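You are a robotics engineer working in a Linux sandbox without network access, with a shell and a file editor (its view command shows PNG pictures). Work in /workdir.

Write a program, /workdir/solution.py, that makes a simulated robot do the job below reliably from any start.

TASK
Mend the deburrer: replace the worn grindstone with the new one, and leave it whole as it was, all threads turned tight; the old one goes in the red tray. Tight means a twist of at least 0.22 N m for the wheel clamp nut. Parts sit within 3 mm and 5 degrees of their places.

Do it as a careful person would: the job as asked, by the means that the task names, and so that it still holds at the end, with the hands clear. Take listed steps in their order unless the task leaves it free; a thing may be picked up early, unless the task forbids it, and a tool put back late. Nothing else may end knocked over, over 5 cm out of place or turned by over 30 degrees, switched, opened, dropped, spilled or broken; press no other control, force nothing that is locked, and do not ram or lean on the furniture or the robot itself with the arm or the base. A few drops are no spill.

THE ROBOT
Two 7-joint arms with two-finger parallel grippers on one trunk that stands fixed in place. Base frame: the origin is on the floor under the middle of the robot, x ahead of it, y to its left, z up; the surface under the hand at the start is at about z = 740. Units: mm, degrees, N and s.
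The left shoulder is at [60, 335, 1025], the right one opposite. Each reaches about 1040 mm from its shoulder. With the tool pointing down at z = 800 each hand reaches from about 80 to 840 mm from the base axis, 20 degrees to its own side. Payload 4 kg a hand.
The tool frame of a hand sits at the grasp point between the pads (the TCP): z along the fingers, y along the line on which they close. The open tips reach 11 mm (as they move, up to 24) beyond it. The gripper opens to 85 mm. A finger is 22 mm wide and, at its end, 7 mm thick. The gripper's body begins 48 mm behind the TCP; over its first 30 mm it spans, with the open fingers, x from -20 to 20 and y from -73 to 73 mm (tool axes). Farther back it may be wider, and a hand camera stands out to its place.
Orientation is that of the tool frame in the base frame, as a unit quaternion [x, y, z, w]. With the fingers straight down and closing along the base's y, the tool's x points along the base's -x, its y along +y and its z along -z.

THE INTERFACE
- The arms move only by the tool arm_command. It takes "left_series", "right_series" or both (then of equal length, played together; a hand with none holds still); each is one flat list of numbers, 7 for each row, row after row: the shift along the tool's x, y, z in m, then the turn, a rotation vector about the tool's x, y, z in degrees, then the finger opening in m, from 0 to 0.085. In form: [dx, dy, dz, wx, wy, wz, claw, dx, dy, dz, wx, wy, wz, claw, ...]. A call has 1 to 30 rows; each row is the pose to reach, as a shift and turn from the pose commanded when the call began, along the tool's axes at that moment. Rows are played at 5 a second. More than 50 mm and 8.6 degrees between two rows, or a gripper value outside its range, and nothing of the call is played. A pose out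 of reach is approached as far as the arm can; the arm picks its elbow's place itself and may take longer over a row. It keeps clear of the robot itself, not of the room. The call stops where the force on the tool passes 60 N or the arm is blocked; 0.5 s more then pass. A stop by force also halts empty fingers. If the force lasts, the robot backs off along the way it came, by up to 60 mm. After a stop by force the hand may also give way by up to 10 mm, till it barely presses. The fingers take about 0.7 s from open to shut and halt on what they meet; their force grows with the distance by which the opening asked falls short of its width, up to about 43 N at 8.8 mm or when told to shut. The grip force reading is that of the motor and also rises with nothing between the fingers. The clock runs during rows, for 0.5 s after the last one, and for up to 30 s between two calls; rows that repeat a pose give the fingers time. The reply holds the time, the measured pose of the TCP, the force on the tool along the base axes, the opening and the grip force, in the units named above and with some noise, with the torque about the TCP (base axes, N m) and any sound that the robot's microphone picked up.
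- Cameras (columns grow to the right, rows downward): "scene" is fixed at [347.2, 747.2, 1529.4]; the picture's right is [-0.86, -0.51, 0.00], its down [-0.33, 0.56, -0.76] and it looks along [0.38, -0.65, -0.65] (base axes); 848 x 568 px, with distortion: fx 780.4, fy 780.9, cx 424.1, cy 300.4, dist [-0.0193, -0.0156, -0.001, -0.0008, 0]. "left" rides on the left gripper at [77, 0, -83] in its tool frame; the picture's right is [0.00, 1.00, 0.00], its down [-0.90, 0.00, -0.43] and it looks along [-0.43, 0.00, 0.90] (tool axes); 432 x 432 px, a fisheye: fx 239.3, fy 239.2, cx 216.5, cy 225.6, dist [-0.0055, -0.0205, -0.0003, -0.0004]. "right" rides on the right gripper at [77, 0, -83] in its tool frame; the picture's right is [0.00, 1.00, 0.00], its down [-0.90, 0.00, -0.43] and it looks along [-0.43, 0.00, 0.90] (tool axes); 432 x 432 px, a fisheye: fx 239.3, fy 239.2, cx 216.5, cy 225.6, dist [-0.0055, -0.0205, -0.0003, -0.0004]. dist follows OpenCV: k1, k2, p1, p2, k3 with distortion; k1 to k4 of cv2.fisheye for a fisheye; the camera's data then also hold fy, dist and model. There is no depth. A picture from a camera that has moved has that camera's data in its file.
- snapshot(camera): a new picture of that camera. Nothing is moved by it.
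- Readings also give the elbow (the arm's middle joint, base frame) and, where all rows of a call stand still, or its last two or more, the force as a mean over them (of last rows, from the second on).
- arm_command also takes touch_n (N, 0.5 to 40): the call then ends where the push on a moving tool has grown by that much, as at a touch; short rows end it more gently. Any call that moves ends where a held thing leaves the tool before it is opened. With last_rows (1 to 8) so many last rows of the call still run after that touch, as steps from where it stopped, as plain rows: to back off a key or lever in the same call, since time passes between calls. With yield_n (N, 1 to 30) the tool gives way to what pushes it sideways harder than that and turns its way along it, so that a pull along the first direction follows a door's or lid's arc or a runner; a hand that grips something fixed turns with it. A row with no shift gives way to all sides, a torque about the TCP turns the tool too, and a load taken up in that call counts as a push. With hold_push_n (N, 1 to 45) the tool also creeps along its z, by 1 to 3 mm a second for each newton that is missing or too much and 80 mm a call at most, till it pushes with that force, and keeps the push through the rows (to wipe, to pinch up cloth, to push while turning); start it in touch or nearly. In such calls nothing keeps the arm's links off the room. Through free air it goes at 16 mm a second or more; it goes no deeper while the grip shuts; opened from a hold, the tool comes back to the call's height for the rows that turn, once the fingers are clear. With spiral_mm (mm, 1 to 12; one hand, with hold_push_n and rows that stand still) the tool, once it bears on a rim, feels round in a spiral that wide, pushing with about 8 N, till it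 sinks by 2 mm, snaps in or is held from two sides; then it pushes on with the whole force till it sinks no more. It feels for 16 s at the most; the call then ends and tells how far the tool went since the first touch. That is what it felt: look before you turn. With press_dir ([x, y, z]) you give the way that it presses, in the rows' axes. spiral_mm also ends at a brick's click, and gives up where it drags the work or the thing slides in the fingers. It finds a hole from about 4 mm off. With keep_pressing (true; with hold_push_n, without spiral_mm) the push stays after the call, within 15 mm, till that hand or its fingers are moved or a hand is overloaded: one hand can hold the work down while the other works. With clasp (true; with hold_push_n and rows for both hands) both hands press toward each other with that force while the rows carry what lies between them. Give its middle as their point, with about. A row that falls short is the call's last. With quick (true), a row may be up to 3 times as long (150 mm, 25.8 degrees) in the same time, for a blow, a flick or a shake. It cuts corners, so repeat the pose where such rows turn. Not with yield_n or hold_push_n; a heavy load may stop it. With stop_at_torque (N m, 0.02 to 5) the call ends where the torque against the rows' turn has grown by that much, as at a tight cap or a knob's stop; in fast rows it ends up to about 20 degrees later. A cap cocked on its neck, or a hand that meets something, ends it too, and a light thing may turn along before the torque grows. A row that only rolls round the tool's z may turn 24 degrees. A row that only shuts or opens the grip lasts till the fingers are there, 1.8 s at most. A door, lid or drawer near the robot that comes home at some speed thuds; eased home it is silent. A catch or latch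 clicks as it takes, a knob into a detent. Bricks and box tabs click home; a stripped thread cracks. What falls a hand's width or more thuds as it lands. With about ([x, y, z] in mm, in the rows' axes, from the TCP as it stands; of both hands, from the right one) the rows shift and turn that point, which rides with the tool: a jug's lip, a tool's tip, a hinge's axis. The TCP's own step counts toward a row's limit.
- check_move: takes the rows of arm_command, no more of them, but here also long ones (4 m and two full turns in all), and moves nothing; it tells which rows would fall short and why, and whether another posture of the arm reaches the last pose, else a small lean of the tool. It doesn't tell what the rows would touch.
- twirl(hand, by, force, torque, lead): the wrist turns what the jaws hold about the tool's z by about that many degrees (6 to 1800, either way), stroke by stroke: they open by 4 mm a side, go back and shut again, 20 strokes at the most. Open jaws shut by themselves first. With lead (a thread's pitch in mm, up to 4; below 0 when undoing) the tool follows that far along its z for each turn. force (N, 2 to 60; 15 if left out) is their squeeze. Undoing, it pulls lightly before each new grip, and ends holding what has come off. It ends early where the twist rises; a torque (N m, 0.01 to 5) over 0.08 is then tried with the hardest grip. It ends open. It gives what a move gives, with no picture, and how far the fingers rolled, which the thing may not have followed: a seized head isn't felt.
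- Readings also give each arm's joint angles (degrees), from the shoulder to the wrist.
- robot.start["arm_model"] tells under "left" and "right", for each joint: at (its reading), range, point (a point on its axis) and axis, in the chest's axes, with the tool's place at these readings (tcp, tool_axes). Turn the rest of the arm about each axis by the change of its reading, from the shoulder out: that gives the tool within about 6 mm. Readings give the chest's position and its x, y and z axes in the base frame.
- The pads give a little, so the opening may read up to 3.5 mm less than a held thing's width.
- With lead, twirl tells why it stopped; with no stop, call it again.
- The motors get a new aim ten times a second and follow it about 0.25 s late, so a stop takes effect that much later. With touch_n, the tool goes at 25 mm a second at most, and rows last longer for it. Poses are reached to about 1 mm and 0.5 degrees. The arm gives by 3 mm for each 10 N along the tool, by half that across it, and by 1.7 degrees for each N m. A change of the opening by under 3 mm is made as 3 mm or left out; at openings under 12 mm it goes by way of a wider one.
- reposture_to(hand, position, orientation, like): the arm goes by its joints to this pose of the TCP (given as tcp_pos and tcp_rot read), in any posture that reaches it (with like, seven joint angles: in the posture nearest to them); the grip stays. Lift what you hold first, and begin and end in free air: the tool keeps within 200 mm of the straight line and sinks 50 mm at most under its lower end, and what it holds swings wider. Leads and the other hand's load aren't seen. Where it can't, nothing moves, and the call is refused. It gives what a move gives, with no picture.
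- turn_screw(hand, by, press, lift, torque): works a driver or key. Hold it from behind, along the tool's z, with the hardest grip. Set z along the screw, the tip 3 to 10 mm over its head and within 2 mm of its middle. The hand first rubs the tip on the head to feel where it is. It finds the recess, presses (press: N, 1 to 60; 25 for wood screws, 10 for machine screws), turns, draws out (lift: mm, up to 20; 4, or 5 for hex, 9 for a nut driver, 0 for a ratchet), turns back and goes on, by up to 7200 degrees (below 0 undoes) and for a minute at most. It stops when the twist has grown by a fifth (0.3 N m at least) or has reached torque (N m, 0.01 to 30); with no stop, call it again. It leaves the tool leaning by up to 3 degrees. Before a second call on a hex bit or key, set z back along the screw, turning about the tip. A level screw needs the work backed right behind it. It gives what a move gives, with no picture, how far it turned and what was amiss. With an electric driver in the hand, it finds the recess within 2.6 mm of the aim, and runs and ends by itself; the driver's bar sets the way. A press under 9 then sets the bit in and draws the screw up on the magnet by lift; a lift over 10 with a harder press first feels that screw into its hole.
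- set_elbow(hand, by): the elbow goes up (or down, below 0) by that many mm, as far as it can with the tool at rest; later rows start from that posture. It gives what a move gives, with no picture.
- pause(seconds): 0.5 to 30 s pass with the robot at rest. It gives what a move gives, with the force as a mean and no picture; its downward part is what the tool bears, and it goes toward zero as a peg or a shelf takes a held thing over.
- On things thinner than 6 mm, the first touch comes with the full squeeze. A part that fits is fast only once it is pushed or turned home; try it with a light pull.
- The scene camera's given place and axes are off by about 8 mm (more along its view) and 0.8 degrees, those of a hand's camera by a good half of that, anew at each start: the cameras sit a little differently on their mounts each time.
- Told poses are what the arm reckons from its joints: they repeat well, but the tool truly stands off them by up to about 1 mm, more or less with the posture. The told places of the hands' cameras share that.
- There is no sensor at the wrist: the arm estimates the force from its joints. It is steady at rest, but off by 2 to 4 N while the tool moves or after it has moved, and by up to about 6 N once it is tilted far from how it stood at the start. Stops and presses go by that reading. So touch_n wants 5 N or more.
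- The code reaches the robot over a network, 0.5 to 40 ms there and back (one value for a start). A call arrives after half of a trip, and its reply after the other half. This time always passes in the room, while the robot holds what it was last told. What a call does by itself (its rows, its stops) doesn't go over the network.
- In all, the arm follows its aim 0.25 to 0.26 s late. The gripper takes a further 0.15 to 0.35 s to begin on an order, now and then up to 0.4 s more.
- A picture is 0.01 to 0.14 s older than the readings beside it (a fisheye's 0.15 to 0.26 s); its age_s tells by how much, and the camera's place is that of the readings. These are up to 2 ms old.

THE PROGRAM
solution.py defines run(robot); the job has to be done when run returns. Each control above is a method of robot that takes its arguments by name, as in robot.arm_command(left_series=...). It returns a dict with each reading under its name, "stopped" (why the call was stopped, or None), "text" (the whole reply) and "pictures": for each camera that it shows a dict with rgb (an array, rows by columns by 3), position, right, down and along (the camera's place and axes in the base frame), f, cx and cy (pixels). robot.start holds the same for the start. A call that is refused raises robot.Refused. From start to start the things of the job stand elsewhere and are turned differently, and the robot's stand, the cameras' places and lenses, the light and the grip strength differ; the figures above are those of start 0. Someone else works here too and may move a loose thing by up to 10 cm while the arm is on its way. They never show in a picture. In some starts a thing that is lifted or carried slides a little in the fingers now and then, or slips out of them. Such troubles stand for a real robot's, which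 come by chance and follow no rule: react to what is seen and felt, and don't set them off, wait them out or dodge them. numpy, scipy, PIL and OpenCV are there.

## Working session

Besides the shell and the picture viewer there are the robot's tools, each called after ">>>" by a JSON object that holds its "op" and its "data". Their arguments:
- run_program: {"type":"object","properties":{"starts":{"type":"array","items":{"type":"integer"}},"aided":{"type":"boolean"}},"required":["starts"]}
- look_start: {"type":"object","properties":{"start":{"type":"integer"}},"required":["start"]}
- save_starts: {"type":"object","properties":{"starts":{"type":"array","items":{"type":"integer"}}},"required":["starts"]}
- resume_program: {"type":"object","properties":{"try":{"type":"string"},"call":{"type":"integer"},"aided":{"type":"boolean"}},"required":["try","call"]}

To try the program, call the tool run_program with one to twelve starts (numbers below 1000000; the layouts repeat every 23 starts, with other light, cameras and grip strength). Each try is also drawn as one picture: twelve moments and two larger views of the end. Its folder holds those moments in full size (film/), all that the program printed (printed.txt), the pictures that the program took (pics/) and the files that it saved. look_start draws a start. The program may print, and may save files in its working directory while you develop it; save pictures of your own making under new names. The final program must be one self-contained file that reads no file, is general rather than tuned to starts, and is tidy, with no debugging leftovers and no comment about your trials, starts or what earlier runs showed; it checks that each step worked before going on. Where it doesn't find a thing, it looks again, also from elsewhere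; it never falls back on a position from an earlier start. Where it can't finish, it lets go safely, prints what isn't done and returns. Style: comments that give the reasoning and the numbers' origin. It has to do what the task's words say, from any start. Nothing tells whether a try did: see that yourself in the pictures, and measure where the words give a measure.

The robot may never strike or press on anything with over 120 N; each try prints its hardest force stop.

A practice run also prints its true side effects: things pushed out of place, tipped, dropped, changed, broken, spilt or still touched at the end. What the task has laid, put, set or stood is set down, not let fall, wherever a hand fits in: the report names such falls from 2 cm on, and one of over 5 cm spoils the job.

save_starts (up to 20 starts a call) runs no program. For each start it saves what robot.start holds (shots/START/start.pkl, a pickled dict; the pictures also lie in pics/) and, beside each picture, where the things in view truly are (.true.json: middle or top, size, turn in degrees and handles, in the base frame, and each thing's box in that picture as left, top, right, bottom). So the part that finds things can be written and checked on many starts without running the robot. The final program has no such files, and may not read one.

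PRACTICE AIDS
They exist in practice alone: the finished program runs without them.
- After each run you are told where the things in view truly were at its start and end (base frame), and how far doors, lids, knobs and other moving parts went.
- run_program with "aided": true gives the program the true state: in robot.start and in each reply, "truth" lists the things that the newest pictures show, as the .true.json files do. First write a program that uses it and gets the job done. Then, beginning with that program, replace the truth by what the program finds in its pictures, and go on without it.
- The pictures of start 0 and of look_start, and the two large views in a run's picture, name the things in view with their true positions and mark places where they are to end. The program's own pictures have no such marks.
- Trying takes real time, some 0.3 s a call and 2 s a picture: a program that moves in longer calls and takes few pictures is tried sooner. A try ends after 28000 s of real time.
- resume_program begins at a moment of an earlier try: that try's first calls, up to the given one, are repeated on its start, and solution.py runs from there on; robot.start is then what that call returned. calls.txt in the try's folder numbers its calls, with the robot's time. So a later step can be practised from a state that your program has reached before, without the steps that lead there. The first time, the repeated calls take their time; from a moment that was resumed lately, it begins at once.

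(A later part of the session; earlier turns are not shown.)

```bash
cd /workdir && export OMP_NUM_THREADS=1 OPENBLAS_NUM_THREADS=1; cat >> t31.py <<'E'
print('false lying',[(round(float(r[0]),2),r[3],r[7]) for r in F if 25<r[3]<150][:6])
print('false upright',[(round(float(r[0]),2),r[3],r[7]) for r in F if r[3]<=25][:8])
E
sed -i "/^print('false',/d" t31.py; for a in "()" "(-40,-13,13,40)" "(-55,-33,-11,11,33,55)" "(-30,0,30)"; do echo $a; python3 t31.py "$a"; done
```

```text
()
lying true [(0.22, 11, 4.2), (0.24, 1, 1.5), (0.24, -5, 1.3), (0.25, 11, 2.0), (0.25, -88, 6.3), (0.27, -8, 2.9), (0.29, 2, 0.5), (0.3, 1, 0.9), (0.3, -5, 0.4), (0.31, 1, 1.2), (0.31, -1, 1.4)]
other true [(0.33, 6, 0.6), (0.35, 5, 0.2), (0.35, 2, 0.5), (0.36, 6, 0.9), (0.36, 6, 1.6), (0.37, 3, 1.6), (0.38, -7, 1.7), (0.38, 5, 0.9)]
false lying [(0.24, 28, [463.0, -98.0, 784.0]), (0.23, 71, [516.0, 38.0, 791.0]), (0.22, 28, [523.0, 80.0, 779.0]), (0.22, 67, [485.0, -94.0, 766.0]), (0.21, 63, [506.0, 71.0, 782.0]), (0.2, 93, [533.0, 108.0, 784.0])]
false upright [(0.27, 24, [654.0, -86.0, 852.0]), (0.25, 10, [493.0, 77.0, 752.0]), (0.2, 14, [472.0, -64.0, 779.0])]
(-40,-13,13,40)
lying true [(0.24, -1, 1.3), (0.26, 15, 4.1), (0.29, 1, 1.6), (0.29, -1, 1.3), (0.29, 2, 0.9), (0.29, 1, 2.8), (0.29, 1, 0.4), (0.3, 1, 1.3), (0.31, 5, 1.1), (0.33, 2, 0.2), (0.34, 4, 1.4)]
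other true [(0.3, 3, 0.8), (0.31, 3, 0.4), (0.31, 5, 1.0), (0.32, 3, 0.7), (0.32, 3, 0.7), (0.34, 6, 1.6), (0.34, 1, 1.0), (0.35, -7, 3.3)]
false lying [(0.22, 96, [525.0, 108.0, 756.0]), (0.19, 145, [501.0, 76.0, 772.0]), (0.19, 148, [515.0, 33.0, 769.0]), (0.18, 95, [504.0, 107.0, 787.0]), (0.18, 96, [495.0, 21.0, 786.0]), (0.17, 95, [496.0, 21.0, 788.0])]
false upright [(0.31, 6, [656.0, 10.0, 854.0]), (0.31, 6, [654.0, 12.0, 853.0]), (0.26, 19, [653.0, -89.0, 851.0]), (0.22, 10, [494.0, 77.0, 751.0])]
(-55,-33,-11,11,33,55)
lying true [(0.24, -2, 1.0), (0.28, 14, 3.5), (0.29, 3, 1.6), (0.29, 3, 0.9), (0.3, 0, 1.8), (0.3, 0, 0.9), (0.31, 2, 1.4), (0.31, 0, 0.6), (0.32, 2, 1.6), (0.34, 5, 1.5), (0.34, 4, 0.4)]
other true [(0.29, 6, 1.5), (0.29, 6, 0.9), (0.3, 3, 0.9), (0.3, -4, 0.2), (0.31, 2, 1.6), (0.33, 5, 1.4), (0.33, 3, 1.0), (0.33, 4, 1.0)]
false lying [(0.23, 96, [525.0, 108.0, 756.0]), (0.2, 147, [460.0, -107.0, 766.0]), (0.2, 66, [456.0, -65.0, 794.0]), (0.18, 148, [515.0, 34.0, 769.0]), (0.18, 66, [505.0, 72.0, 780.0]), (0.18, 96, [504.0, 106.0, 786.0])]
false upright [(0.29, 4, [655.0, 12.0, 853.0]), (0.24, 22, [657.0, -87.0, 851.0])]
(-30,0,30)
lying true [(0.24, 0, 0.5), (0.25, 14, 3.8), (0.27, 0, 1.3), (0.27, 10, 1.7), (0.28, 4, 0.1), (0.29, 0, 1.6), (0.31, -1, 1.1), (0.31, 0, 1.3), (0.32, -1, 0.6), (0.32, 2, 0.6), (0.33, 2, 2.0)]
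other true [(0.31, 5, 2.4), (0.32, 2, 0.3), (0.32, 0, 1.0), (0.33, 3, 1.9), (0.33, -5, 0.4), (0.33, 7, 1.8), (0.35, 4, 1.1), (0.35, -15, 2.5)]
false lying [(0.2, 94, [463.0, -127.0, 760.0]), (0.19, 147, [501.0, 75.0, 772.0]), (0.19, 45, [516.0, 42.0, 783.0]), (0.18, 92, [532.0, 108.0, 786.0]), (0.18, 92, [499.0, 105.0, 788.0]), (0.18, 87, [491.0, 19.0, 788.0])]
false upright [(0.32, 6, [655.0, 12.0, 852.0]), (0.28, 6, [655.0, 60.0, 852.0]), (0.25, 21, [658.0, -91.0, 852.0]), (0.24, 16, [657.0, -88.0, 853.0]), (0.22, 10, [493.0, 78.0, 751.0])]
```

```bash
cd /workdir && sed -n 1,200p p1_vision.py
```

```text
"""Mends the deburrer: hood off, nut off, worn stone into the red tray, new stone on, nut tight, hood back.

All places come from the hands' cameras, by fitting each thing's known edges to the pictures. One hand
works at a time. Each grip, lift and fit is checked by feel and by sight, and a part that has slipped or
been moved is looked for and taken again. Units: mm, degrees and N, in the base frame.
"""
from contextlib import suppress
from itertools import product

import cv2
import numpy as np
from scipy.spatial.transform import Rotation

# ---------------------------------------------------------------- poses
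# A pose is (x, y, z, tilt about x, tilt about y, yaw). A part's frame has its origin in the
# middle of its foot. A hand's frame is its tool frame turned over, so that z points up the
# wrist and a hand with its fingers down has no tilt.

FLIP = np.diag([-1.0, 1.0, -1.0, 1.0])
inv = np.linalg.inv


def pose_at(xy, z, yaw=0.0):
    return np.array([xy[0], xy[1], z, 0.0, 0.0, yaw])


def raised(pose, by):
    return pose + [0, 0, by, 0, 0, 0]


def matrix(pose):
    result = np.eye(4)
    tilt = cv2.Rodrigues(np.radians([pose[3], pose[4], 0.0]))[0]
    result[:3, :3] = tilt @ cv2.Rodrigues(np.radians([0.0, 0.0, pose[5]]))[0]
    result[:3, 3] = pose[:3]
    return result


def tilt_to(axis):
    x, y, z = axis
    return np.degrees(np.arctan2(np.hypot(x, y), z)) * heading(np.degrees(np.arctan2(x, -y)))


def pose_of(frame, near_yaw=0.0):
    tilt = tilt_to(frame[:3, 2])
    level = matrix([0, 0, 0, *tilt, 0]).T @ frame
    yaw = np.degrees(np.arctan2(level[1, 0], level[0, 0]))
    return np.r_[frame[:3, 3], tilt, near_yaw + wrap(yaw - near_yaw)]


def apply(frame, points):
    return points @ frame[:3, :3].T + frame[:3, 3]


def heading(degrees):
    return np.stack([np.cos(np.radians(degrees)), np.sin(np.radians(degrees))], -1)


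def wrap(degrees):
    return (degrees + 180) % 360 - 180


def unit(vectors):
    return vectors / (np.linalg.norm(vectors, axis=-1, keepdims=True) + 1e-9)


def apart(a, b):
    """The level distance between two points, or from each of many points to one."""
    return np.linalg.norm(np.asarray(a)[..., :2] - np.asarray(b)[:2], axis=-1)


def distance(a, b):
    return np.linalg.norm(a[..., :3] - b[:3], axis=-1)


def tilt_of(pose):
    return np.hypot(pose[3], pose[4])


# ---------------------------------------------------------------- the parts' shapes
# The sizes are the parts' own, measured in calibrated pictures. An edge is a row of points, each
# with its outward normal and with how the colour (R, G, B) inside it differs from that outside.

ANY, DARK = (0, 0, 0), (-0.58, -0.58, -0.58)
ORANGE, RED, STEEL = (0.71, 0, -0.71), (0.3, -0.67, -0.67), (-0.58, -0.58, 0.3)
OLIVE_ON_GREY, WHITE_ON_PINK = (0.6, 0.75, 0), (0, 0.85, 0.5)
PINS = (-53.6, 53.6)    # where the machine's pins and the hood's eyes stand on their y axes
BURNT = 248             # a channel this bright is clipped at 255, give or take the grain


def circle(radius, z, inside, count, y=0.0):
    out = heading(np.arange(count) * 360 / count + 7)
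    return np.c_[radius * out + [0, y], np.full(count, z), out, np.zeros(count), np.tile(inside, (count, 1))]


def line(begin, end, z, inside, count):
    """A straight edge, with the inside on its left."""
    way = np.subtract(end, begin) / apart(begin, end)
    return np.c_[np.linspace(begin, end, count), np.tile([z, way[1], -way[0], 0, *inside], (count, 1))]


class Part:
    def __init__(self, name, edges, drums, paint=None, merit=0.0, turns=(), marks=(), width=0.0, grip=0.0):
        self.name = name
        self.edges = np.vstack(edges)
        self.tops = self.edges[:, 2] > 15   # the edges that show from any side
        self.drums = drums      # its body as upright cylinders: (y, radius, bottom, top)
        self.paint = paint      # points on it, and a test of their colour
        self.merit = merit      # the least match that counts as seeing it: about half of a clear one
        self.turns = turns      # yaws to try when looking for it; none if it is round
        self.marks = marks      # radii of the rings that both its faces show
        self.width = width      # its width where the fingers take it
        self.grip = grip        # the height of the TCP over its foot when they do
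        self.height = max((top for *_, top in drums), default=0)
        self.pose = None

    @property
    def middle(self):
        return apply(matrix(self.pose), np.array([0, 0, self.height / 2]))

    def hides(self, points, eye):
        """Which points lie behind this part's body, seen from the eye."""
        local = inv(matrix(self.pose))
        points, eye = apply(local, points), apply(local, eye)
        ray = eye - points
        hidden = np.zeros(len(points), bool)
        for y, radius, bottom, top in self.drums:
            ends = np.clip((np.array([[bottom + 0.3], [top - 0.3]]) - points[:, 2]) / (ray[:, 2] + 1e-9), 0, 1)
            first, last = np.sort(ends, 0)
            offset = points[:, :2] - [0, y]
            nearest = np.clip(-(offset * ray[:, :2]).sum(1) / (ray[:, :2] ** 2).sum(1), first, last)
            hidden |= (last > first) & (np.hypot(*(offset + nearest[:, None] * ray[:, :2]).T) < radius - 0.4)
        return hidden


def bench_tint(rgb):
    """The log ratios R/G and G/B of the bench, which fills the brightest third of a picture from high over it."""
    colours = np.log(rgb[rgb.max(2) < BURNT] + 8.0)
    return np.median(-np.diff(colours[colours[:, 1] > np.percentile(colours[:, 1], 65)]), 0)


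# Colour tests on the log ratios R/G and G/B less the bench's, so that brightness and colour cast drop out.
# Each limit lies between the bench's 0 and the part's colour under glare. Where the red is burnt out,
# R/G tells nothing and G/B decides.
def pink(rg, gb, burnt):
    return (rg - gb > 0.22) & (gb < 0.02) | burnt & (gb < -0.05)


def orange(rg, gb, burnt):
    return ((rg > 0.08) | burnt) & (gb > 0.1)


def grey(rg, gb, _):
    return (rg - gb < 0.29) & (rg < 0.21)


def red(rg, gb, _):
    return (rg > 0.2) & (rg - gb > 0.3)


def make_stone(name, label, colour):
    rings = [circle(28, 19.5, ANY, 28), circle(18, 20.3, label, 20), circle(5.2, 20.3, DARK, 14),
             circle(28, 1, ANY, 20)]
    paint = circle(23, 20, ANY, 24), colour
    return Part(name, rings, [(0, 28, 1, 19.5)], paint, 0.27, marks=(5.2, 18), width=56, grip=26)


def make_nut():
    rings = [circle(14.3, 20, ANY, 24), circle(5.1, 20, DARK, 20), circle(18, 2, ANY, 12)]
    drums = [(0, 14.6, 0, 20), (0, 18, 0, 2)]
    return Part("nut", rings, drums, (circle(10, 20, ANY, 24), grey), 0.45, marks=(5.1,), width=30, grip=29)


def make_hood(eyes=PINS):
    """A fit catches its eyes from about 5 degrees off. Without them it is round."""
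    rings = [circle(38.8, 64.8, ORANGE, 48), circle(11.9, 85.7, DARK, 16)]
    drums = [(0, 39, 0, 64.8), (0, 12, 64.8, 85.7)]
    for y in eyes:
        rings += [circle(10.1, 14.4, ORANGE, 16, y), circle(4.0, 14.4, DARK, 8, y)]
        drums += [(y, 10, 0, 14.4)]
    turns = sorted(np.arange(-90, 90, 7.5), key=abs) if eyes else ()
    return Part("hood", rings, drums, (circle(30, 64.8, ANY, 24), orange), 0.22, turns, width=24, grip=92)


def make_tray():
    corners = np.array([(-60, -75), (60, -75), (60, 75), (-60, 75), (-60, -75)])
    rim = [line(0.9 * a + 0.1 * b, 0.1 * a + 0.9 * b, 29, RED, 12) for a, b in zip(corners, corners[1:])]
    return Part("tray", rim, [], (circle(45, 4, ANY, 24), red), 0.35, [0])


def make_machine():
    """Its frame lies on the top plate under the spindle, with x away from the tool rest."""
    plate = [line((-70, -84.8), (75, -84.8), 0, STEEL, 20), line((79.9, -80), (79.9, 80), 0, STEEL, 20),
             line((75, 84.8), (-70, 84.8), 0, STEEL, 20), line((-74.9, 80), (-74.9, 40), 0, STEEL, 8),
             line((-74.9, -40), (-74.9, -80), 0, STEEL, 8)]
    rest = [line((-52, -26), (-52, 26), 18, DARK, 10)]
    return Part("machine", plate + rest, [(0, 5, 0, 50), (0, 17, 0, 14)])


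# ---------------------------------------------------------------- seeing a part that stands
```

```bash
cd /workdir && for f in runs/0[234]*/log.txt; do grep -B1 -h "slipped; looking" $f | grep -v "^>>\|^--" | sed -E "s#^([0-9]+) [0-9.]+ (\w+) .* w([0-9.]+) .*j7=[-0-9.]+(.{0,90}).*#$f \1 \2 w\3 \4#"; done | cut -c6-150 | awk '{print}' | grep -v "left the tool" | head -30
```

```text
023_start0/log.txt 67 arm_c w85.1    | grindstone[669, 295, 750]y14t0 wheel hood[526, 239, 779]y-133t90 wheel clamp [655, 10
023_start0/log.txt 219 arm_c w84.8    | grindstone[669, 295, 750]y14t0 wheel hood[487, 130, 783]y-90t0 wheel clamp [702, 72, 
023_start0/log.txt 282 arm_c w85.1    | grindstone[669, 295, 750]y14t0 wheel hood[487, 130, 783]y-90t0 wheel clamp [455, -47,
023_start0/log.txt 382 arm_c w85.1    | grindstone[727, 54, 820]y157t180 wheel hood[487, 130, 783]y-90t0 wheel clamp [455, -4
023_start1/log.txt 67 arm_c w85.1    | grindstone[652, 229, 750]y-43t0 wheel hood[571, -108, 784]y67t112 wheel clamp [655, 1
023_start2/log.txt 68 arm_c w85.3    | grindstone[488, -77, 750]y170t0 wheel hood[503, 35, 779]y-84t90 wheel clamp [655, -90
023_start3/log.txt 67 arm_c w85.3    | grindstone[561, 334, 750]y-130t0 wheel hood[524, -8, 781]y124t141 wheel clamp [655, 6
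023_start4/log.txt 67 arm_c w85.3    | grindstone[683, 181, 750]y110t0 wheel hood[529, 145, 779]y0t90 wheel clamp [655, 10, 
023_start4/log.txt 209 arm_c w84.8    | grindstone[683, 181, 750]y110t0 wheel hood[488, 130, 783]y-90t0 wheel clamp [433, -84
023_start4/log.txt 272 arm_c w85.3    | grindstone[683, 181, 750]y110t0 wheel hood[488, 130, 783]y-90t0 wheel clamp [454, -46
023_start4/log.txt 339 arm_c w85.3    | grindstone[669, 185, 750]y142t0 wheel hood[488, 130, 783]y-90t0 wheel clamp [454, -46
023_start5/log.txt 68 arm_c w85.1    | grindstone[591, 231, 750]y175t0 wheel hood[466, -63, 783]y-61t0 wheel clamp [655, -40
023_start5/log.txt 190 arm_c w85.1    | grindstone[591, 231, 750]y175t0 wheel hood[471, -127, 783]y-89t0 wheel clamp [637, -9
023_start5/log.txt 230 arm_c w52.9    | grindstone[591, 231, 750]y175t0 wheel hood[471, -127, 783]y-89t0 wheel clamp [637, -9
023_start5/log.txt 245 arm_c w52.9    | grindstone[591, 231, 750]y175t0 wheel hood[471, -127, 783]y-89t0 wheel clamp [637, -9
023_start5/log.txt 260 arm_c w52.4    | grindstone[591, 231, 750]y175t0 wheel hood[471, -127, 783]y-89t0 wheel clamp [637, -9
023_start5/log.txt 277 arm_c w52.1    | grindstone[591, 231, 750]y175t0 wheel hood[471, -127, 783]y-89t0 wheel clamp [637, -9
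023_start5/log.txt 292 arm_c w52.9    | grindstone[591, 231, 750]y175t0 wheel hood[471, -127, 783]y-89t0 wheel clamp [637, -9
023_start5/log.txt 307 arm_c w52.4    | grindstone[591, 231, 750]y175t0 wheel hood[471, -127, 783]y-89t0 wheel clamp [637, -9
023_start5/log.txt 323 arm_c w51.5    | grindstone[591, 231, 750]y175t0 wheel hood[471, -127, 783]y-89t0 wheel clamp [637, -9
024_start10/log.txt 147 arm_c w85.1    | grindstone[596, 270, 750]y-12t0 wheel hood[488, 130, 783]y-90t0 wheel clamp [409, -48
024_start10/log.txt 258 arm_c w85.1    | grindstone[596, 270, 750]y-12t0 wheel hood[488, 130, 783]y-90t0 wheel clamp [454, -46
024_start10/log.txt 349 arm_c w85.1    | grindstone[675, 218, 750]y-43t0 wheel hood[488, 130, 783]y-89t0 wheel clamp [454, -46
024_start11/log.txt 73 arm_c w85.2    | grindstone[599, 287, 750]y16t0 wheel hood[419, 101, 779]y-151t90 wheel clamp [655, 60
024_start11/log.txt 237 arm_c w85.2    | grindstone[599, 287, 750]y16t0 wheel hood[488, 180, 783]y-90t0 wheel clamp [723, 192,
024_start11/log.txt 269 arm_c w20.0  {'touch_n': 8} ["stopped in row 14 (left hand): the force on the tool changed by as much 
024_start11/log.txt 408 arm_c w85.2    | grindstone[599, 287, 750]y16t0 wheel hood[488, 180, 783]y-90t0 wheel clamp [454, 4, 7
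024_start11/log.txt 478 arm_c w85.2    | grindstone[728, 4, 820]y30t0 wheel hood[488, 180, 783]y-90t0 wheel clamp [454, 4, 750
024_start12/log.txt 67 arm_c w85.2    | grindstone[675, 102, 750]y32t0 wheel hood[826, -232, 773]y-131t75 wheel clamp [555, -
024_start12/log.txt 219 arm_c w85.2    | grindstone[675, 102, 750]y32t0 wheel hood[371, -179, 783]y-90t0 wheel clamp [271, -8,
```

```bash
cd /workdir && ls && cat build.sh && wc -l p1_vision.py p1b_tumbled.py p2_hand.py p3_job.py && cat p1_vision.py
```

```text
aided.py
build.sh
cal0.pkl
cal1.pkl
col.pkl
col.py
col2.py
col3.py
data.py
dev_tail.py
dims.py
dropper.py
dropper2.py
ev.py
expo.py
final_v5.py
geo.py
inhand_013.pkl
lg.sh
lib.py
lib0.py
lib_v1.py
lib_v2.py
lib_v3.py
lib_v4_pre.py
lib_v5.py
lib_v6.py
lib_v7.py
lib_v8.py
lib_v9.py
mont.py
motion.py
near.pkl
nutm.py
nutnear.pkl
only_start.py
ov.py
p1_vision.py
p1b_tumbled.py
p2_hand.py
p3_job.py
pics
pusher.py
pv.py
pv2.py
replay.py
runs
shots
slips.py
sm.py
solution.py
spindle.pkl
start0
t1.py
t10.py
t11.py
t12.py
t13.py
t14.py
t15.py
t16.py
t17.py
t18.py
t19.py
t2.py
t20.py
t21.py
t22.py
t23.py
t24.py
t25.py
t26.py
t27.py
t28.py
t29.py
t3.py
t30.py
t31.py
t4.py
t5.py
t6.py
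t7.py
t8.py
t9.py
tight.py
track_020.pkl
tumble.py
tumbled.pkl
vt.py
#!/bin/bash
cd /workdir; cat p1_vision.py p1b_tumbled.py p2_hand.py p3_job.py > lib.py
if [ "$1" = dev ]; then cat lib.py dev_tail.py > solution.py; else grep -v 'print(f\?"\. ' lib.py > solution.py; fi
python3 -c "import ast;ast.parse(open('solution.py').read())"; wc -l solution.py
  438 p1_vision.py
  134 p1b_tumbled.py
  149 p2_hand.py
  896 p3_job.py
 1617 total
"""Mends the deburrer: hood off, nut off, worn stone into the red tray, new stone on, nut tight, hood back.

All places come from the hands' cameras, by fitting each thing's known edges to the pictures. One hand
works at a time. Each grip, lift and fit is checked by feel and by sight, and a part that has slipped or
been moved is looked for and taken again. Units: mm, degrees and N, in the base frame.
"""
from contextlib import suppress
from itertools import product

import cv2
import numpy as np
from scipy.spatial.transform import Rotation

# ---------------------------------------------------------------- poses
# A pose is (x, y, z, tilt about x, tilt about y, yaw). A part's frame has its origin in the
# middle of its foot. A hand's frame is its tool frame turned over, so that z points up the
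# wrist and a hand with its fingers down has no tilt.

FLIP = np.diag([-1.0, 1.0, -1.0, 1.0])
inv = np.linalg.inv


def pose_at(xy, z, yaw=0.0):
    return np.array([xy[0], xy[1], z, 0.0, 0.0, yaw])


def raised(pose, by):
    return pose + [0, 0, by, 0, 0, 0]


def matrix(pose):
    result = np.eye(4)
    tilt = cv2.Rodrigues(np.radians([pose[3], pose[4], 0.0]))[0]
    result[:3, :3] = tilt @ cv2.Rodrigues(np.radians([0.0, 0.0, pose[5]]))[0]
    result[:3, 3] = pose[:3]
    return result


def tilt_to(axis):
    x, y, z = axis
    return np.degrees(np.arctan2(np.hypot(x, y), z)) * heading(np.degrees(np.arctan2(x, -y)))


def pose_of(frame, near_yaw=0.0):
    tilt = tilt_to(frame[:3, 2])
    level = matrix([0, 0, 0, *tilt, 0]).T @ frame
    yaw = np.degrees(np.arctan2(level[1, 0], level[0, 0]))
    return np.r_[frame[:3, 3], tilt, near_yaw + wrap(yaw - near_yaw)]


def apply(frame, points):
    return points @ frame[:3, :3].T + frame[:3, 3]


def heading(degrees):
    return np.stack([np.cos(np.radians(degrees)), np.sin(np.radians(degrees))], -1)


def wrap(degrees):
    return (degrees + 180) % 360 - 180


def unit(vectors):
    return vectors / (np.linalg.norm(vectors, axis=-1, keepdims=True) + 1e-9)


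def apart(a, b):
    """The level distance between two points, or from each of many points to one."""
    return np.linalg.norm(np.asarray(a)[..., :2] - np.asarray(b)[:2], axis=-1)


def distance(a, b):
    return np.linalg.norm(a[..., :3] - b[:3], axis=-1)


def tilt_of(pose):
    return np.hypot(pose[3], pose[4])


# ---------------------------------------------------------------- the parts' shapes
# The sizes are the parts' own, measured in calibrated pictures. An edge is a row of points, each
# with its outward normal and with how the colour (R, G, B) inside it differs from that outside.

ANY, DARK = (0, 0, 0), (-0.58, -0.58, -0.58)
ORANGE, RED, STEEL = (0.71, 0, -0.71), (0.3, -0.67, -0.67), (-0.58, -0.58, 0.3)
OLIVE_ON_GREY, WHITE_ON_PINK = (0.6, 0.75, 0), (0, 0.85, 0.5)
PINS = (-53.6, 53.6)    # where the machine's pins and the hood's eyes stand on their y axes
BURNT = 248             # a channel this bright is clipped at 255, give or take the grain


def circle(radius, z, inside, count, y=0.0):
    out = heading(np.arange(count) * 360 / count + 7)
    return np.c_[radius * out + [0, y], np.full(count, z), out, np.zeros(count), np.tile(inside, (count, 1))]


def line(begin, end, z, inside, count):
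    """A straight edge, with the inside on its left."""
    way = np.subtract(end, begin) / apart(begin, end)
    return np.c_[np.linspace(begin, end, count), np.tile([z, way[1], -way[0], 0, *inside], (count, 1))]


class Part:
    def __init__(self, name, edges, drums, paint=None, merit=0.0, turns=(), marks=(), width=0.0, grip=0.0):
        self.name = name
        self.edges = np.vstack(edges)
        self.tops = self.edges[:, 2] > 15   # the edges that show from any side
        self.drums = drums      # its body as upright cylinders: (y, radius, bottom, top)
        self.paint = paint      # points on it, and a test of their colour
        self.merit = merit      # the least match that counts as seeing it: about half of a clear one
        self.turns = turns      # yaws to try when looking for it; none if it is round
        self.marks = marks      # radii of the rings that both its faces show
        self.width = width      # its width where the fingers take it
        self.grip = grip        # the height of the TCP over its foot when they do
        self.height = max((top for *_, top in drums), default=0)
        self.pose = None

    @property
    def middle(self):
        return apply(matrix(self.pose), np.array([0, 0, self.height / 2]))

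    def hides(self, points, eye):
        """Which points lie behind this part's body, seen from the eye."""
        local = inv(matrix(self.pose))
        points, eye = apply(local, points), apply(local, eye)
        ray = eye - points
        hidden = np.zeros(len(points), bool)
        for y, radius, bottom, top in self.drums:
            ends = np.clip((np.array([[bottom + 0.3], [top - 0.3]]) - points[:, 2]) / (ray[:, 2] + 1e-9), 0, 1)
            first, last = np.sort(ends, 0)
            offset = points[:, :2] - [0, y]
            nearest = np.clip(-(offset * ray[:, :2]).sum(1) / (ray[:, :2] ** 2).sum(1), first, last)
            hidden |= (last > first) & (np.hypot(*(offset + nearest[:, None] * ray[:, :2]).T) < radius - 0.4)
        return hidden


def bench_tint(rgb):
    """The log ratios R/G and G/B of the bench, which fills the brightest third of a picture from high over it."""
    colours = np.log(rgb[rgb.max(2) < BURNT] + 8.0)
    return np.median(-np.diff(colours[colours[:, 1] > np.percentile(colours[:, 1], 65)]), 0)


# Colour tests on the log ratios R/G and G/B less the bench's, so that brightness and colour cast drop out.
# Each limit lies between the bench's 0 and the part's colour under glare. Where the red is burnt out,
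# R/G tells nothing and G/B decides.
def pink(rg, gb, burnt):
    return (rg - gb > 0.22) & (gb < 0.02) | burnt & (gb < -0.05)


def orange(rg, gb, burnt):
    return ((rg > 0.08) | burnt) & (gb > 0.1)


def grey(rg, gb, _):
    return (rg - gb < 0.29) & (rg < 0.21)


def red(rg, gb, _):
    return (rg > 0.2) & (rg - gb > 0.3)


def make_stone(name, label, colour):
    rings = [circle(28, 19.5, ANY, 28), circle(18, 20.3, label, 20), circle(5.2, 20.3, DARK, 14),
             circle(28, 1, ANY, 20)]
    paint = circle(23, 20, ANY, 24), colour
    return Part(name, rings, [(0, 28, 1, 19.5)], paint, 0.27, marks=(5.2, 18), width=56, grip=26)


def make_nut():
    rings = [circle(14.3, 20, ANY, 24), circle(5.1, 20, DARK, 20), circle(18, 2, ANY, 12)]
    drums = [(0, 14.6, 0, 20), (0, 18, 0, 2)]
    return Part("nut", rings, drums, (circle(10, 20, ANY, 24), grey), 0.45, marks=(5.1,), width=30, grip=29)


def make_hood(eyes=PINS):
    """A fit catches its eyes from about 5 degrees off. Without them it is round."""
    rings = [circle(38.8, 64.8, ORANGE, 48), circle(11.9, 85.7, DARK, 16)]
    drums = [(0, 39, 0, 64.8), (0, 12, 64.8, 85.7)]
    for y in eyes:
        rings += [circle(10.1, 14.4, ORANGE, 16, y), circle(4.0, 14.4, DARK, 8, y)]
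        drums += [(y, 10, 0, 14.4)]
    turns = sorted(np.arange(-90, 90, 7.5), key=abs) if eyes else ()
    return Part("hood", rings, drums, (circle(30, 64.8, ANY, 24), orange), 0.22, turns, width=24, grip=92)


def make_tray():
    corners = np.array([(-60, -75), (60, -75), (60, 75), (-60, 75), (-60, -75)])
    rim = [line(0.9 * a + 0.1 * b, 0.1 * a + 0.9 * b, 29, RED, 12) for a, b in zip(corners, corners[1:])]
    return Part("tray", rim, [], (circle(45, 4, ANY, 24), red), 0.35, [0])


def make_machine():
    """Its frame lies on the top plate under the spindle, with x away from the tool rest."""
    plate = [line((-70, -84.8), (75, -84.8), 0, STEEL, 20), line((79.9, -80), (79.9, 80), 0, STEEL, 20),
             line((75, 84.8), (-70, 84.8), 0, STEEL, 20), line((-74.9, 80), (-74.9, 40), 0, STEEL, 8),
             line((-74.9, -40), (-74.9, -80), 0, STEEL, 8)]
    rest = [line((-52, -26), (-52, 26), 18, DARK, 10)]
    return Part("machine", plate + rest, [(0, 5, 0, 50), (0, 17, 0, 14)])


# ---------------------------------------------------------------- seeing a part that stands

def finger_reach(opening):
    """How far the fingertips stand beyond the TCP: they swing out from 11 to 24 mm as they close."""
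    return np.interp(opening, [0, 28, 55, 70, 85], [24, 23.5, 20, 16.5, 11])


class View:
    """One picture of a hand's fisheye camera, with the pose that the hand had."""

    def __init__(self, picture, hand_pose, opening, mount, tint):
        self.lens = picture
        self.hand, self.opening = matrix(hand_pose), opening
        self.mount, self.tint = mount, tint
        self.image = cv2.GaussianBlur(picture["rgb"].astype(np.float32), (0, 0), 0.7)

    @property
    def eye(self):
        return (self.hand @ self.mount)[:3, 3]

    def project(self, points):
        x, y, z = apply(inv(self.hand @ self.mount), points).T
        across = np.hypot(x, y) + 1e-9
        angle = np.minimum(np.arctan2(across, z), 1.3)
        scale = angle * np.polyval([*self.lens["dist"][::-1], 1], angle ** 2) / across
        return np.c_[self.lens["cx"] + self.lens["f"] * scale * x, self.lens["cy"] + self.lens["fy"] * scale * y]

    def shows(self, points):
        """Which points are inside the picture's circle and not behind the gripper."""
        off_centre = np.abs(self.project(points) - len(self.image) / 2) / len(self.image)
        shown = (off_centre.max(1) < 0.49) & (np.hypot(*off_centre.T) < 0.55)
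        eye = self.mount[:3, 3]
        ray = apply(inv(self.hand), points) - eye
        for face in (-12, 0, 12):       # the fingers are 22 mm wide and thicken toward their links
            share = (face - eye[0]) / np.maximum(ray[:, 0], 1e-3)
            _, y, z = (eye + share[:, None] * ray).T
            up, out = z + finger_reach(self.opening), np.abs(y) - self.opening / 2
            finger = (up > -2) & (out > -1) & (out < 11 + np.maximum(0.25 * up, 2.0 * (up - 28)))
            shown &= ~((share < 1) & (finger | (z > 36)))
        return shown

    def sample(self, pixels, how=cv2.INTER_LINEAR):
        return cv2.remap(self.image, pixels.astype(np.float32), None, how)

    def colours(self, points):
        """Log colours, in which an edge is as strong in shade as in light. The 8 damps the grain in the dark."""
        return np.log(self.sample(self.project(points)[None])[0] + 8)

    def passes(self, test, colours):
        r, g, b = np.moveaxis(colours, -1, 0)
        return test(r - g - self.tint[0], g - b - self.tint[1], r > np.log(BURNT + 8))

    def flatten(self, centre, z, cells, step):
        """The level plane at height z as a map: its points, their log colours, and which are shown."""
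        offsets = np.arange(-cells, cells + 1) * step
        grid = np.stack(np.meshgrid(centre[0] + offsets, centre[1] + offsets, [z], indexing="ij"), -1)[:, :, 0]
        points, shape = grid.reshape(-1, 3), grid.shape[:2]
        colours = np.log(self.sample(self.project(points).reshape(*shape, 2)) + 8)
        return grid, colours, self.shows(points).reshape(shape)

    def find_edges(self, part, reach, others):
        """For each edge point that should be in sight, the strongest edge within reach pixels across it.

        Returns the points that found one, its pixel and its normal, and how many points were in sight."""
        frame = matrix(part.pose)
        points = apply(frame, part.edges[:, :3])
        sighted = self.shows(points)
        for body in (part, *others):
            sighted &= ~body.hides(points, self.eye)
        index = np.flatnonzero(sighted)
        if not len(index):
            return index, np.zeros((0, 2)), np.zeros((0, 2)), 0
        points, out = points[index], part.edges[index, 3:6] @ frame[:3, :3].T
        pixels = self.project(points)
        along = self.project(points + 0.2 * np.cross(frame[:3, 2], out)) - pixels
        normal = unit(along[:, ::-1] * [1, -1])
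        normal *= np.sign(((self.project(points + 0.2 * out) - pixels) * normal).sum(1))[:, None]
        steps = np.arange(-reach - 1, reach + 1.01, 0.5)
        profile = self.sample(pixels[:, None] + steps[:, None] * normal[:, None], cv2.INTER_CUBIC)
        drop = (profile[:, :-2] - profile[:, 2:]) / (profile.mean(1, keepdims=True) + 8)
        inside = part.edges[index, None, 6:]
        strength = np.where(inside.any(2), (drop * inside).sum(2), np.linalg.norm(drop, axis=2))
        before, here, after = strength[:, :-2], strength[:, 1:-1], strength[:, 2:]
        peaks = (here >= before) & (here > after) & (here > 0.025)      # 2.5 % a pixel is above the grain
        best = np.argmax(peaks * here / (1 + (steps[2:-2] / reach) ** 2), 1)
        before, here, after, found = (a[np.arange(len(best)), best] for a in (before, here, after, peaks))
        offset = steps[2:-2][best] + 0.25 * (before - after) / np.minimum(before - 2 * here + after, -1e-6)
        return index[found], (pixels + offset[:, None] * normal)[found], normal[found], len(index)


def seek(view, part, pose, span, step):
    """Slides the part's edges over a square round the pose; returns the poses tried and their scores.

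    A score of 1 means a clear edge of the right way and colour at each point in sight."""
    frame = matrix(pose)
    edges = part.edges[part.tops]
    inner = int(span / step)
    margin = int(np.hypot(*edges[:, :2].T).max() / step) + 2
    size = 2 * inner + 1
    total, count = np.zeros((2, size, size), np.float32)
    for z in np.unique(edges[:, 2]):
        _, colours, shown = view.flatten(pose, pose[2] + z, inner + margin, step)
        slope_x, slope_y = np.gradient(cv2.GaussianBlur(colours, (0, 0), 0.8), axis=(0, 1))
        norm = shown / ((slope_x ** 2 + slope_y ** 2).sum(2) + 0.03 ** 2)
        for edge in edges[edges[:, 2] == z]:
            i, j = margin + np.round(frame[:2, :2] @ edge[:2] / step).astype(int)
            window = np.s_[i:i + size, j:j + size]
            nx, ny = (frame[:2, :2] @ edge[3:5]).astype(np.float32)
            across = -nx * slope_x[window] - ny * slope_y[window]
            along = ny * slope_x[window] - nx * slope_y[window]
            power = (across ** 2).sum(2)
            if edge[6:].any():
                power *= np.sign(across @ edge[6:].astype(np.float32))
            total += (power - (along ** 2).sum(2)) * norm[window]
            count += shown[window]
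    offsets = np.arange(-inner, inner + 1) * step
    poses = np.tile(pose, (size, size, 1))
    poses[..., :2] += np.stack(np.meshgrid(offsets, offsets, indexing="ij"), -1)
    return poses, total / np.maximum(count, 0.7 * count.max() + 1)


def fit(views, parts, slack, others=(), reaches=(4, 2.5, 1.5), mount_slack=(0,) * 6):
    """Moves the parts as one, and if asked the camera's mount, till their edges lie on those in the views.

    The slacks are how far each of the six numbers may be off; 0 keeps one fixed.
    Returns the share of the edge points in sight that found an edge within a pixel."""
    slack = np.r_[slack, mount_slack]
    free = np.eye(12)[slack > 0] * slack
    poses, mount = [part.pose for part in parts], views[0].mount

    def shift(change):
        change = change @ free
        for part, pose in zip(parts, poses):
            part.pose = pose + change[:6]
        for view in views:
            view.mount = mount @ matrix(change[6:])

    def misfit(change):
        shift(change)
        return np.vstack([(view.project(apply(matrix(part.pose), part.edges[index, :3])) - pixels) * normal
                          for view, part, (index, pixels, normal, _) in matches]).sum(1)

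    change = np.zeros(len(free))
    for reach in reaches:
        matches = [(view, part, view.find_edges(part, reach, [p for p in (*parts, *others) if p is not part]))
                   for view in views for part in parts]
        error = misfit(change)
        slopes = np.array([(misfit(change + nudge) - error) / 1e-3 for nudge in 1e-3 * np.eye(len(free))]).T
        step = np.zeros(len(free))
        # Reweighting lets stray edges (shadows, glints) drop out. An edge is good to about 0.4 pixels.
        for spread in np.geomspace(reach, max(0.4, reach / 4), 6):
            weighted = slopes.T / (1 + ((error + slopes @ step) / spread) ** 2) / 0.4 ** 2
            step = -np.linalg.solve(weighted @ slopes + np.eye(len(free)), weighted @ error + change)
        change = change + step
        error = misfit(change)
    return (np.abs(error) < 1).sum() / max(sum(match[3] for _, _, match in matches), 30)


def coloured(view, pose, points, test):
    """The share of a part's points that are in the picture and pass the colour test."""
    points = apply(matrix(pose), points[:, :3])
    return (view.passes(test, view.colours(points)) & view.shows(points)).mean()


def painted(view, part):
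    return coloured(view, part.pose, *part.paint) >= 0.35


def shows_eyes(view, hood):
    """Whether the hood's eyes are where its pose has them. The pins hide about a quarter of each."""
    return coloured(view, hood.pose, np.vstack([circle(7, 14.4, ANY, 12, y) for y in PINS]), orange) > 0.6


def find_window(view, hood):
    """The hood fits its pins both ways round; its window has to be on its -x side, toward the tool rest.

    Turns the hood's pose half round if the picture says so; True if it was right."""
    side = np.sign(apply(inv(matrix(hood.pose)), view.eye)[0])
    wall = np.array([(*(38 * side * heading(angle)), z) for angle in range(-20, 21, 10) for z in (15, 25, 35)])
    if (coloured(view, hood.pose, wall, orange) > 0.4) != (side > 0):
        hood.pose = hood.pose + [0, 0, 0, 0, 0, 180]
        return False
    return True


def recognise(view, part, guess, span, others=(), height_slack=0):
    """Looks for the part standing at the guess's height within span of it; True if its pose is now that."""
    poses, scores = seek(view, part, guess, span, step=1.5 if span < 200 else 2.0)
    for other in others:
        if other.width and abs(other.pose[2] - guess[2]) < 10:
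            scores[apart(poses, other.pose) < other.drums[0][1]] = 0
    kept, best, best_merit = part.pose, None, part.merit
    for _ in range(5):
        peak = np.unravel_index(scores.argmax(), scores.shape)
        score = scores[peak]
        if score < best_merit:
            break
        scores[apart(poses, poses[peak]) < 12] = 0
        for turn in part.turns or [0]:
            part.pose = poses[peak] + [0, 0, 0, 0, 0, turn]
            if not painted(view, part):
                break
            merit = score * fit([view], [part], [3, 3, height_slack, 0, 0, 4 * bool(part.turns)], others)
            if merit > best_merit * 1.02:
                best, best_merit = part.pose, merit
    part.pose = kept if best is None else best
    return best is not None


def red_patches(view, z):
    """Rough poses of the tray-sized red patches on the plane at height z, with y along their length."""
    grid, colours, shown = view.flatten(view.eye, z, 220, 2.5)
    mask = view.passes(red, colours) & shown
    for outline in cv2.findContours(mask.astype(np.uint8), cv2.RETR_EXTERNAL, cv2.CHAIN_APPROX_SIMPLE)[0]:
        centre, sides, yaw = cv2.minAreaRect(grid[outline[:, 0, 1], outline[:, 0, 0], :2].astype(np.float32))
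        if min(sides) > 80 and 120 < max(sides) < 220:
            yield centre, wrap(2 * (yaw + 90 * (sides[0] > sides[1]))) / 2


def recognise_tray(view, tray, guess, span, others):
    """The tray's outline is its rim, but its foot on the sides that face the eye."""
    eye = apply(inv(matrix(guess)), view.eye)
    tray.edges[:, 2] = np.where(((eye - tray.edges[:, :3]) * tray.edges[:, 3:6]).sum(1) > 0, 1, 29)
    return recognise(view, tray, guess, span, others)


def match_machine(views, machine, hood):
    """Fits the machine under its hood, and the camera's mount with it; returns the share of edges that match."""
    mount_slack = [5, 5, 5, 0.5, 0.5, 0.5]      # a hand's camera may sit about that far off its given place
    top = make_hood(eyes=())
    top.pose = machine.pose
    fit(views, [top], [20, 20, 0, 0, 0, 0], reaches=(16, 12, 8, 5, 3, 2), mount_slack=mount_slack)
    # The round top has told the place; the plate and its tool rest tell which way the machine faces.
    matches = []
    for yaw in range(-180, 180, 10):
        machine.pose = hood.pose = pose_at(top.pose, top.pose[2], yaw)
        matches.append((fit(views[:3], [machine, hood], [0, 0, 0, 0, 0, 5], reaches=(10, 5, 2)), machine.pose[5]))
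    machine.pose = hood.pose = pose_at(top.pose, top.pose[2], max(matches)[1])
    return fit(views, [machine, hood], [5, 5, 0, 0, 0, 3], reaches=(5, 3, 2, 1.5), mount_slack=mount_slack)
```

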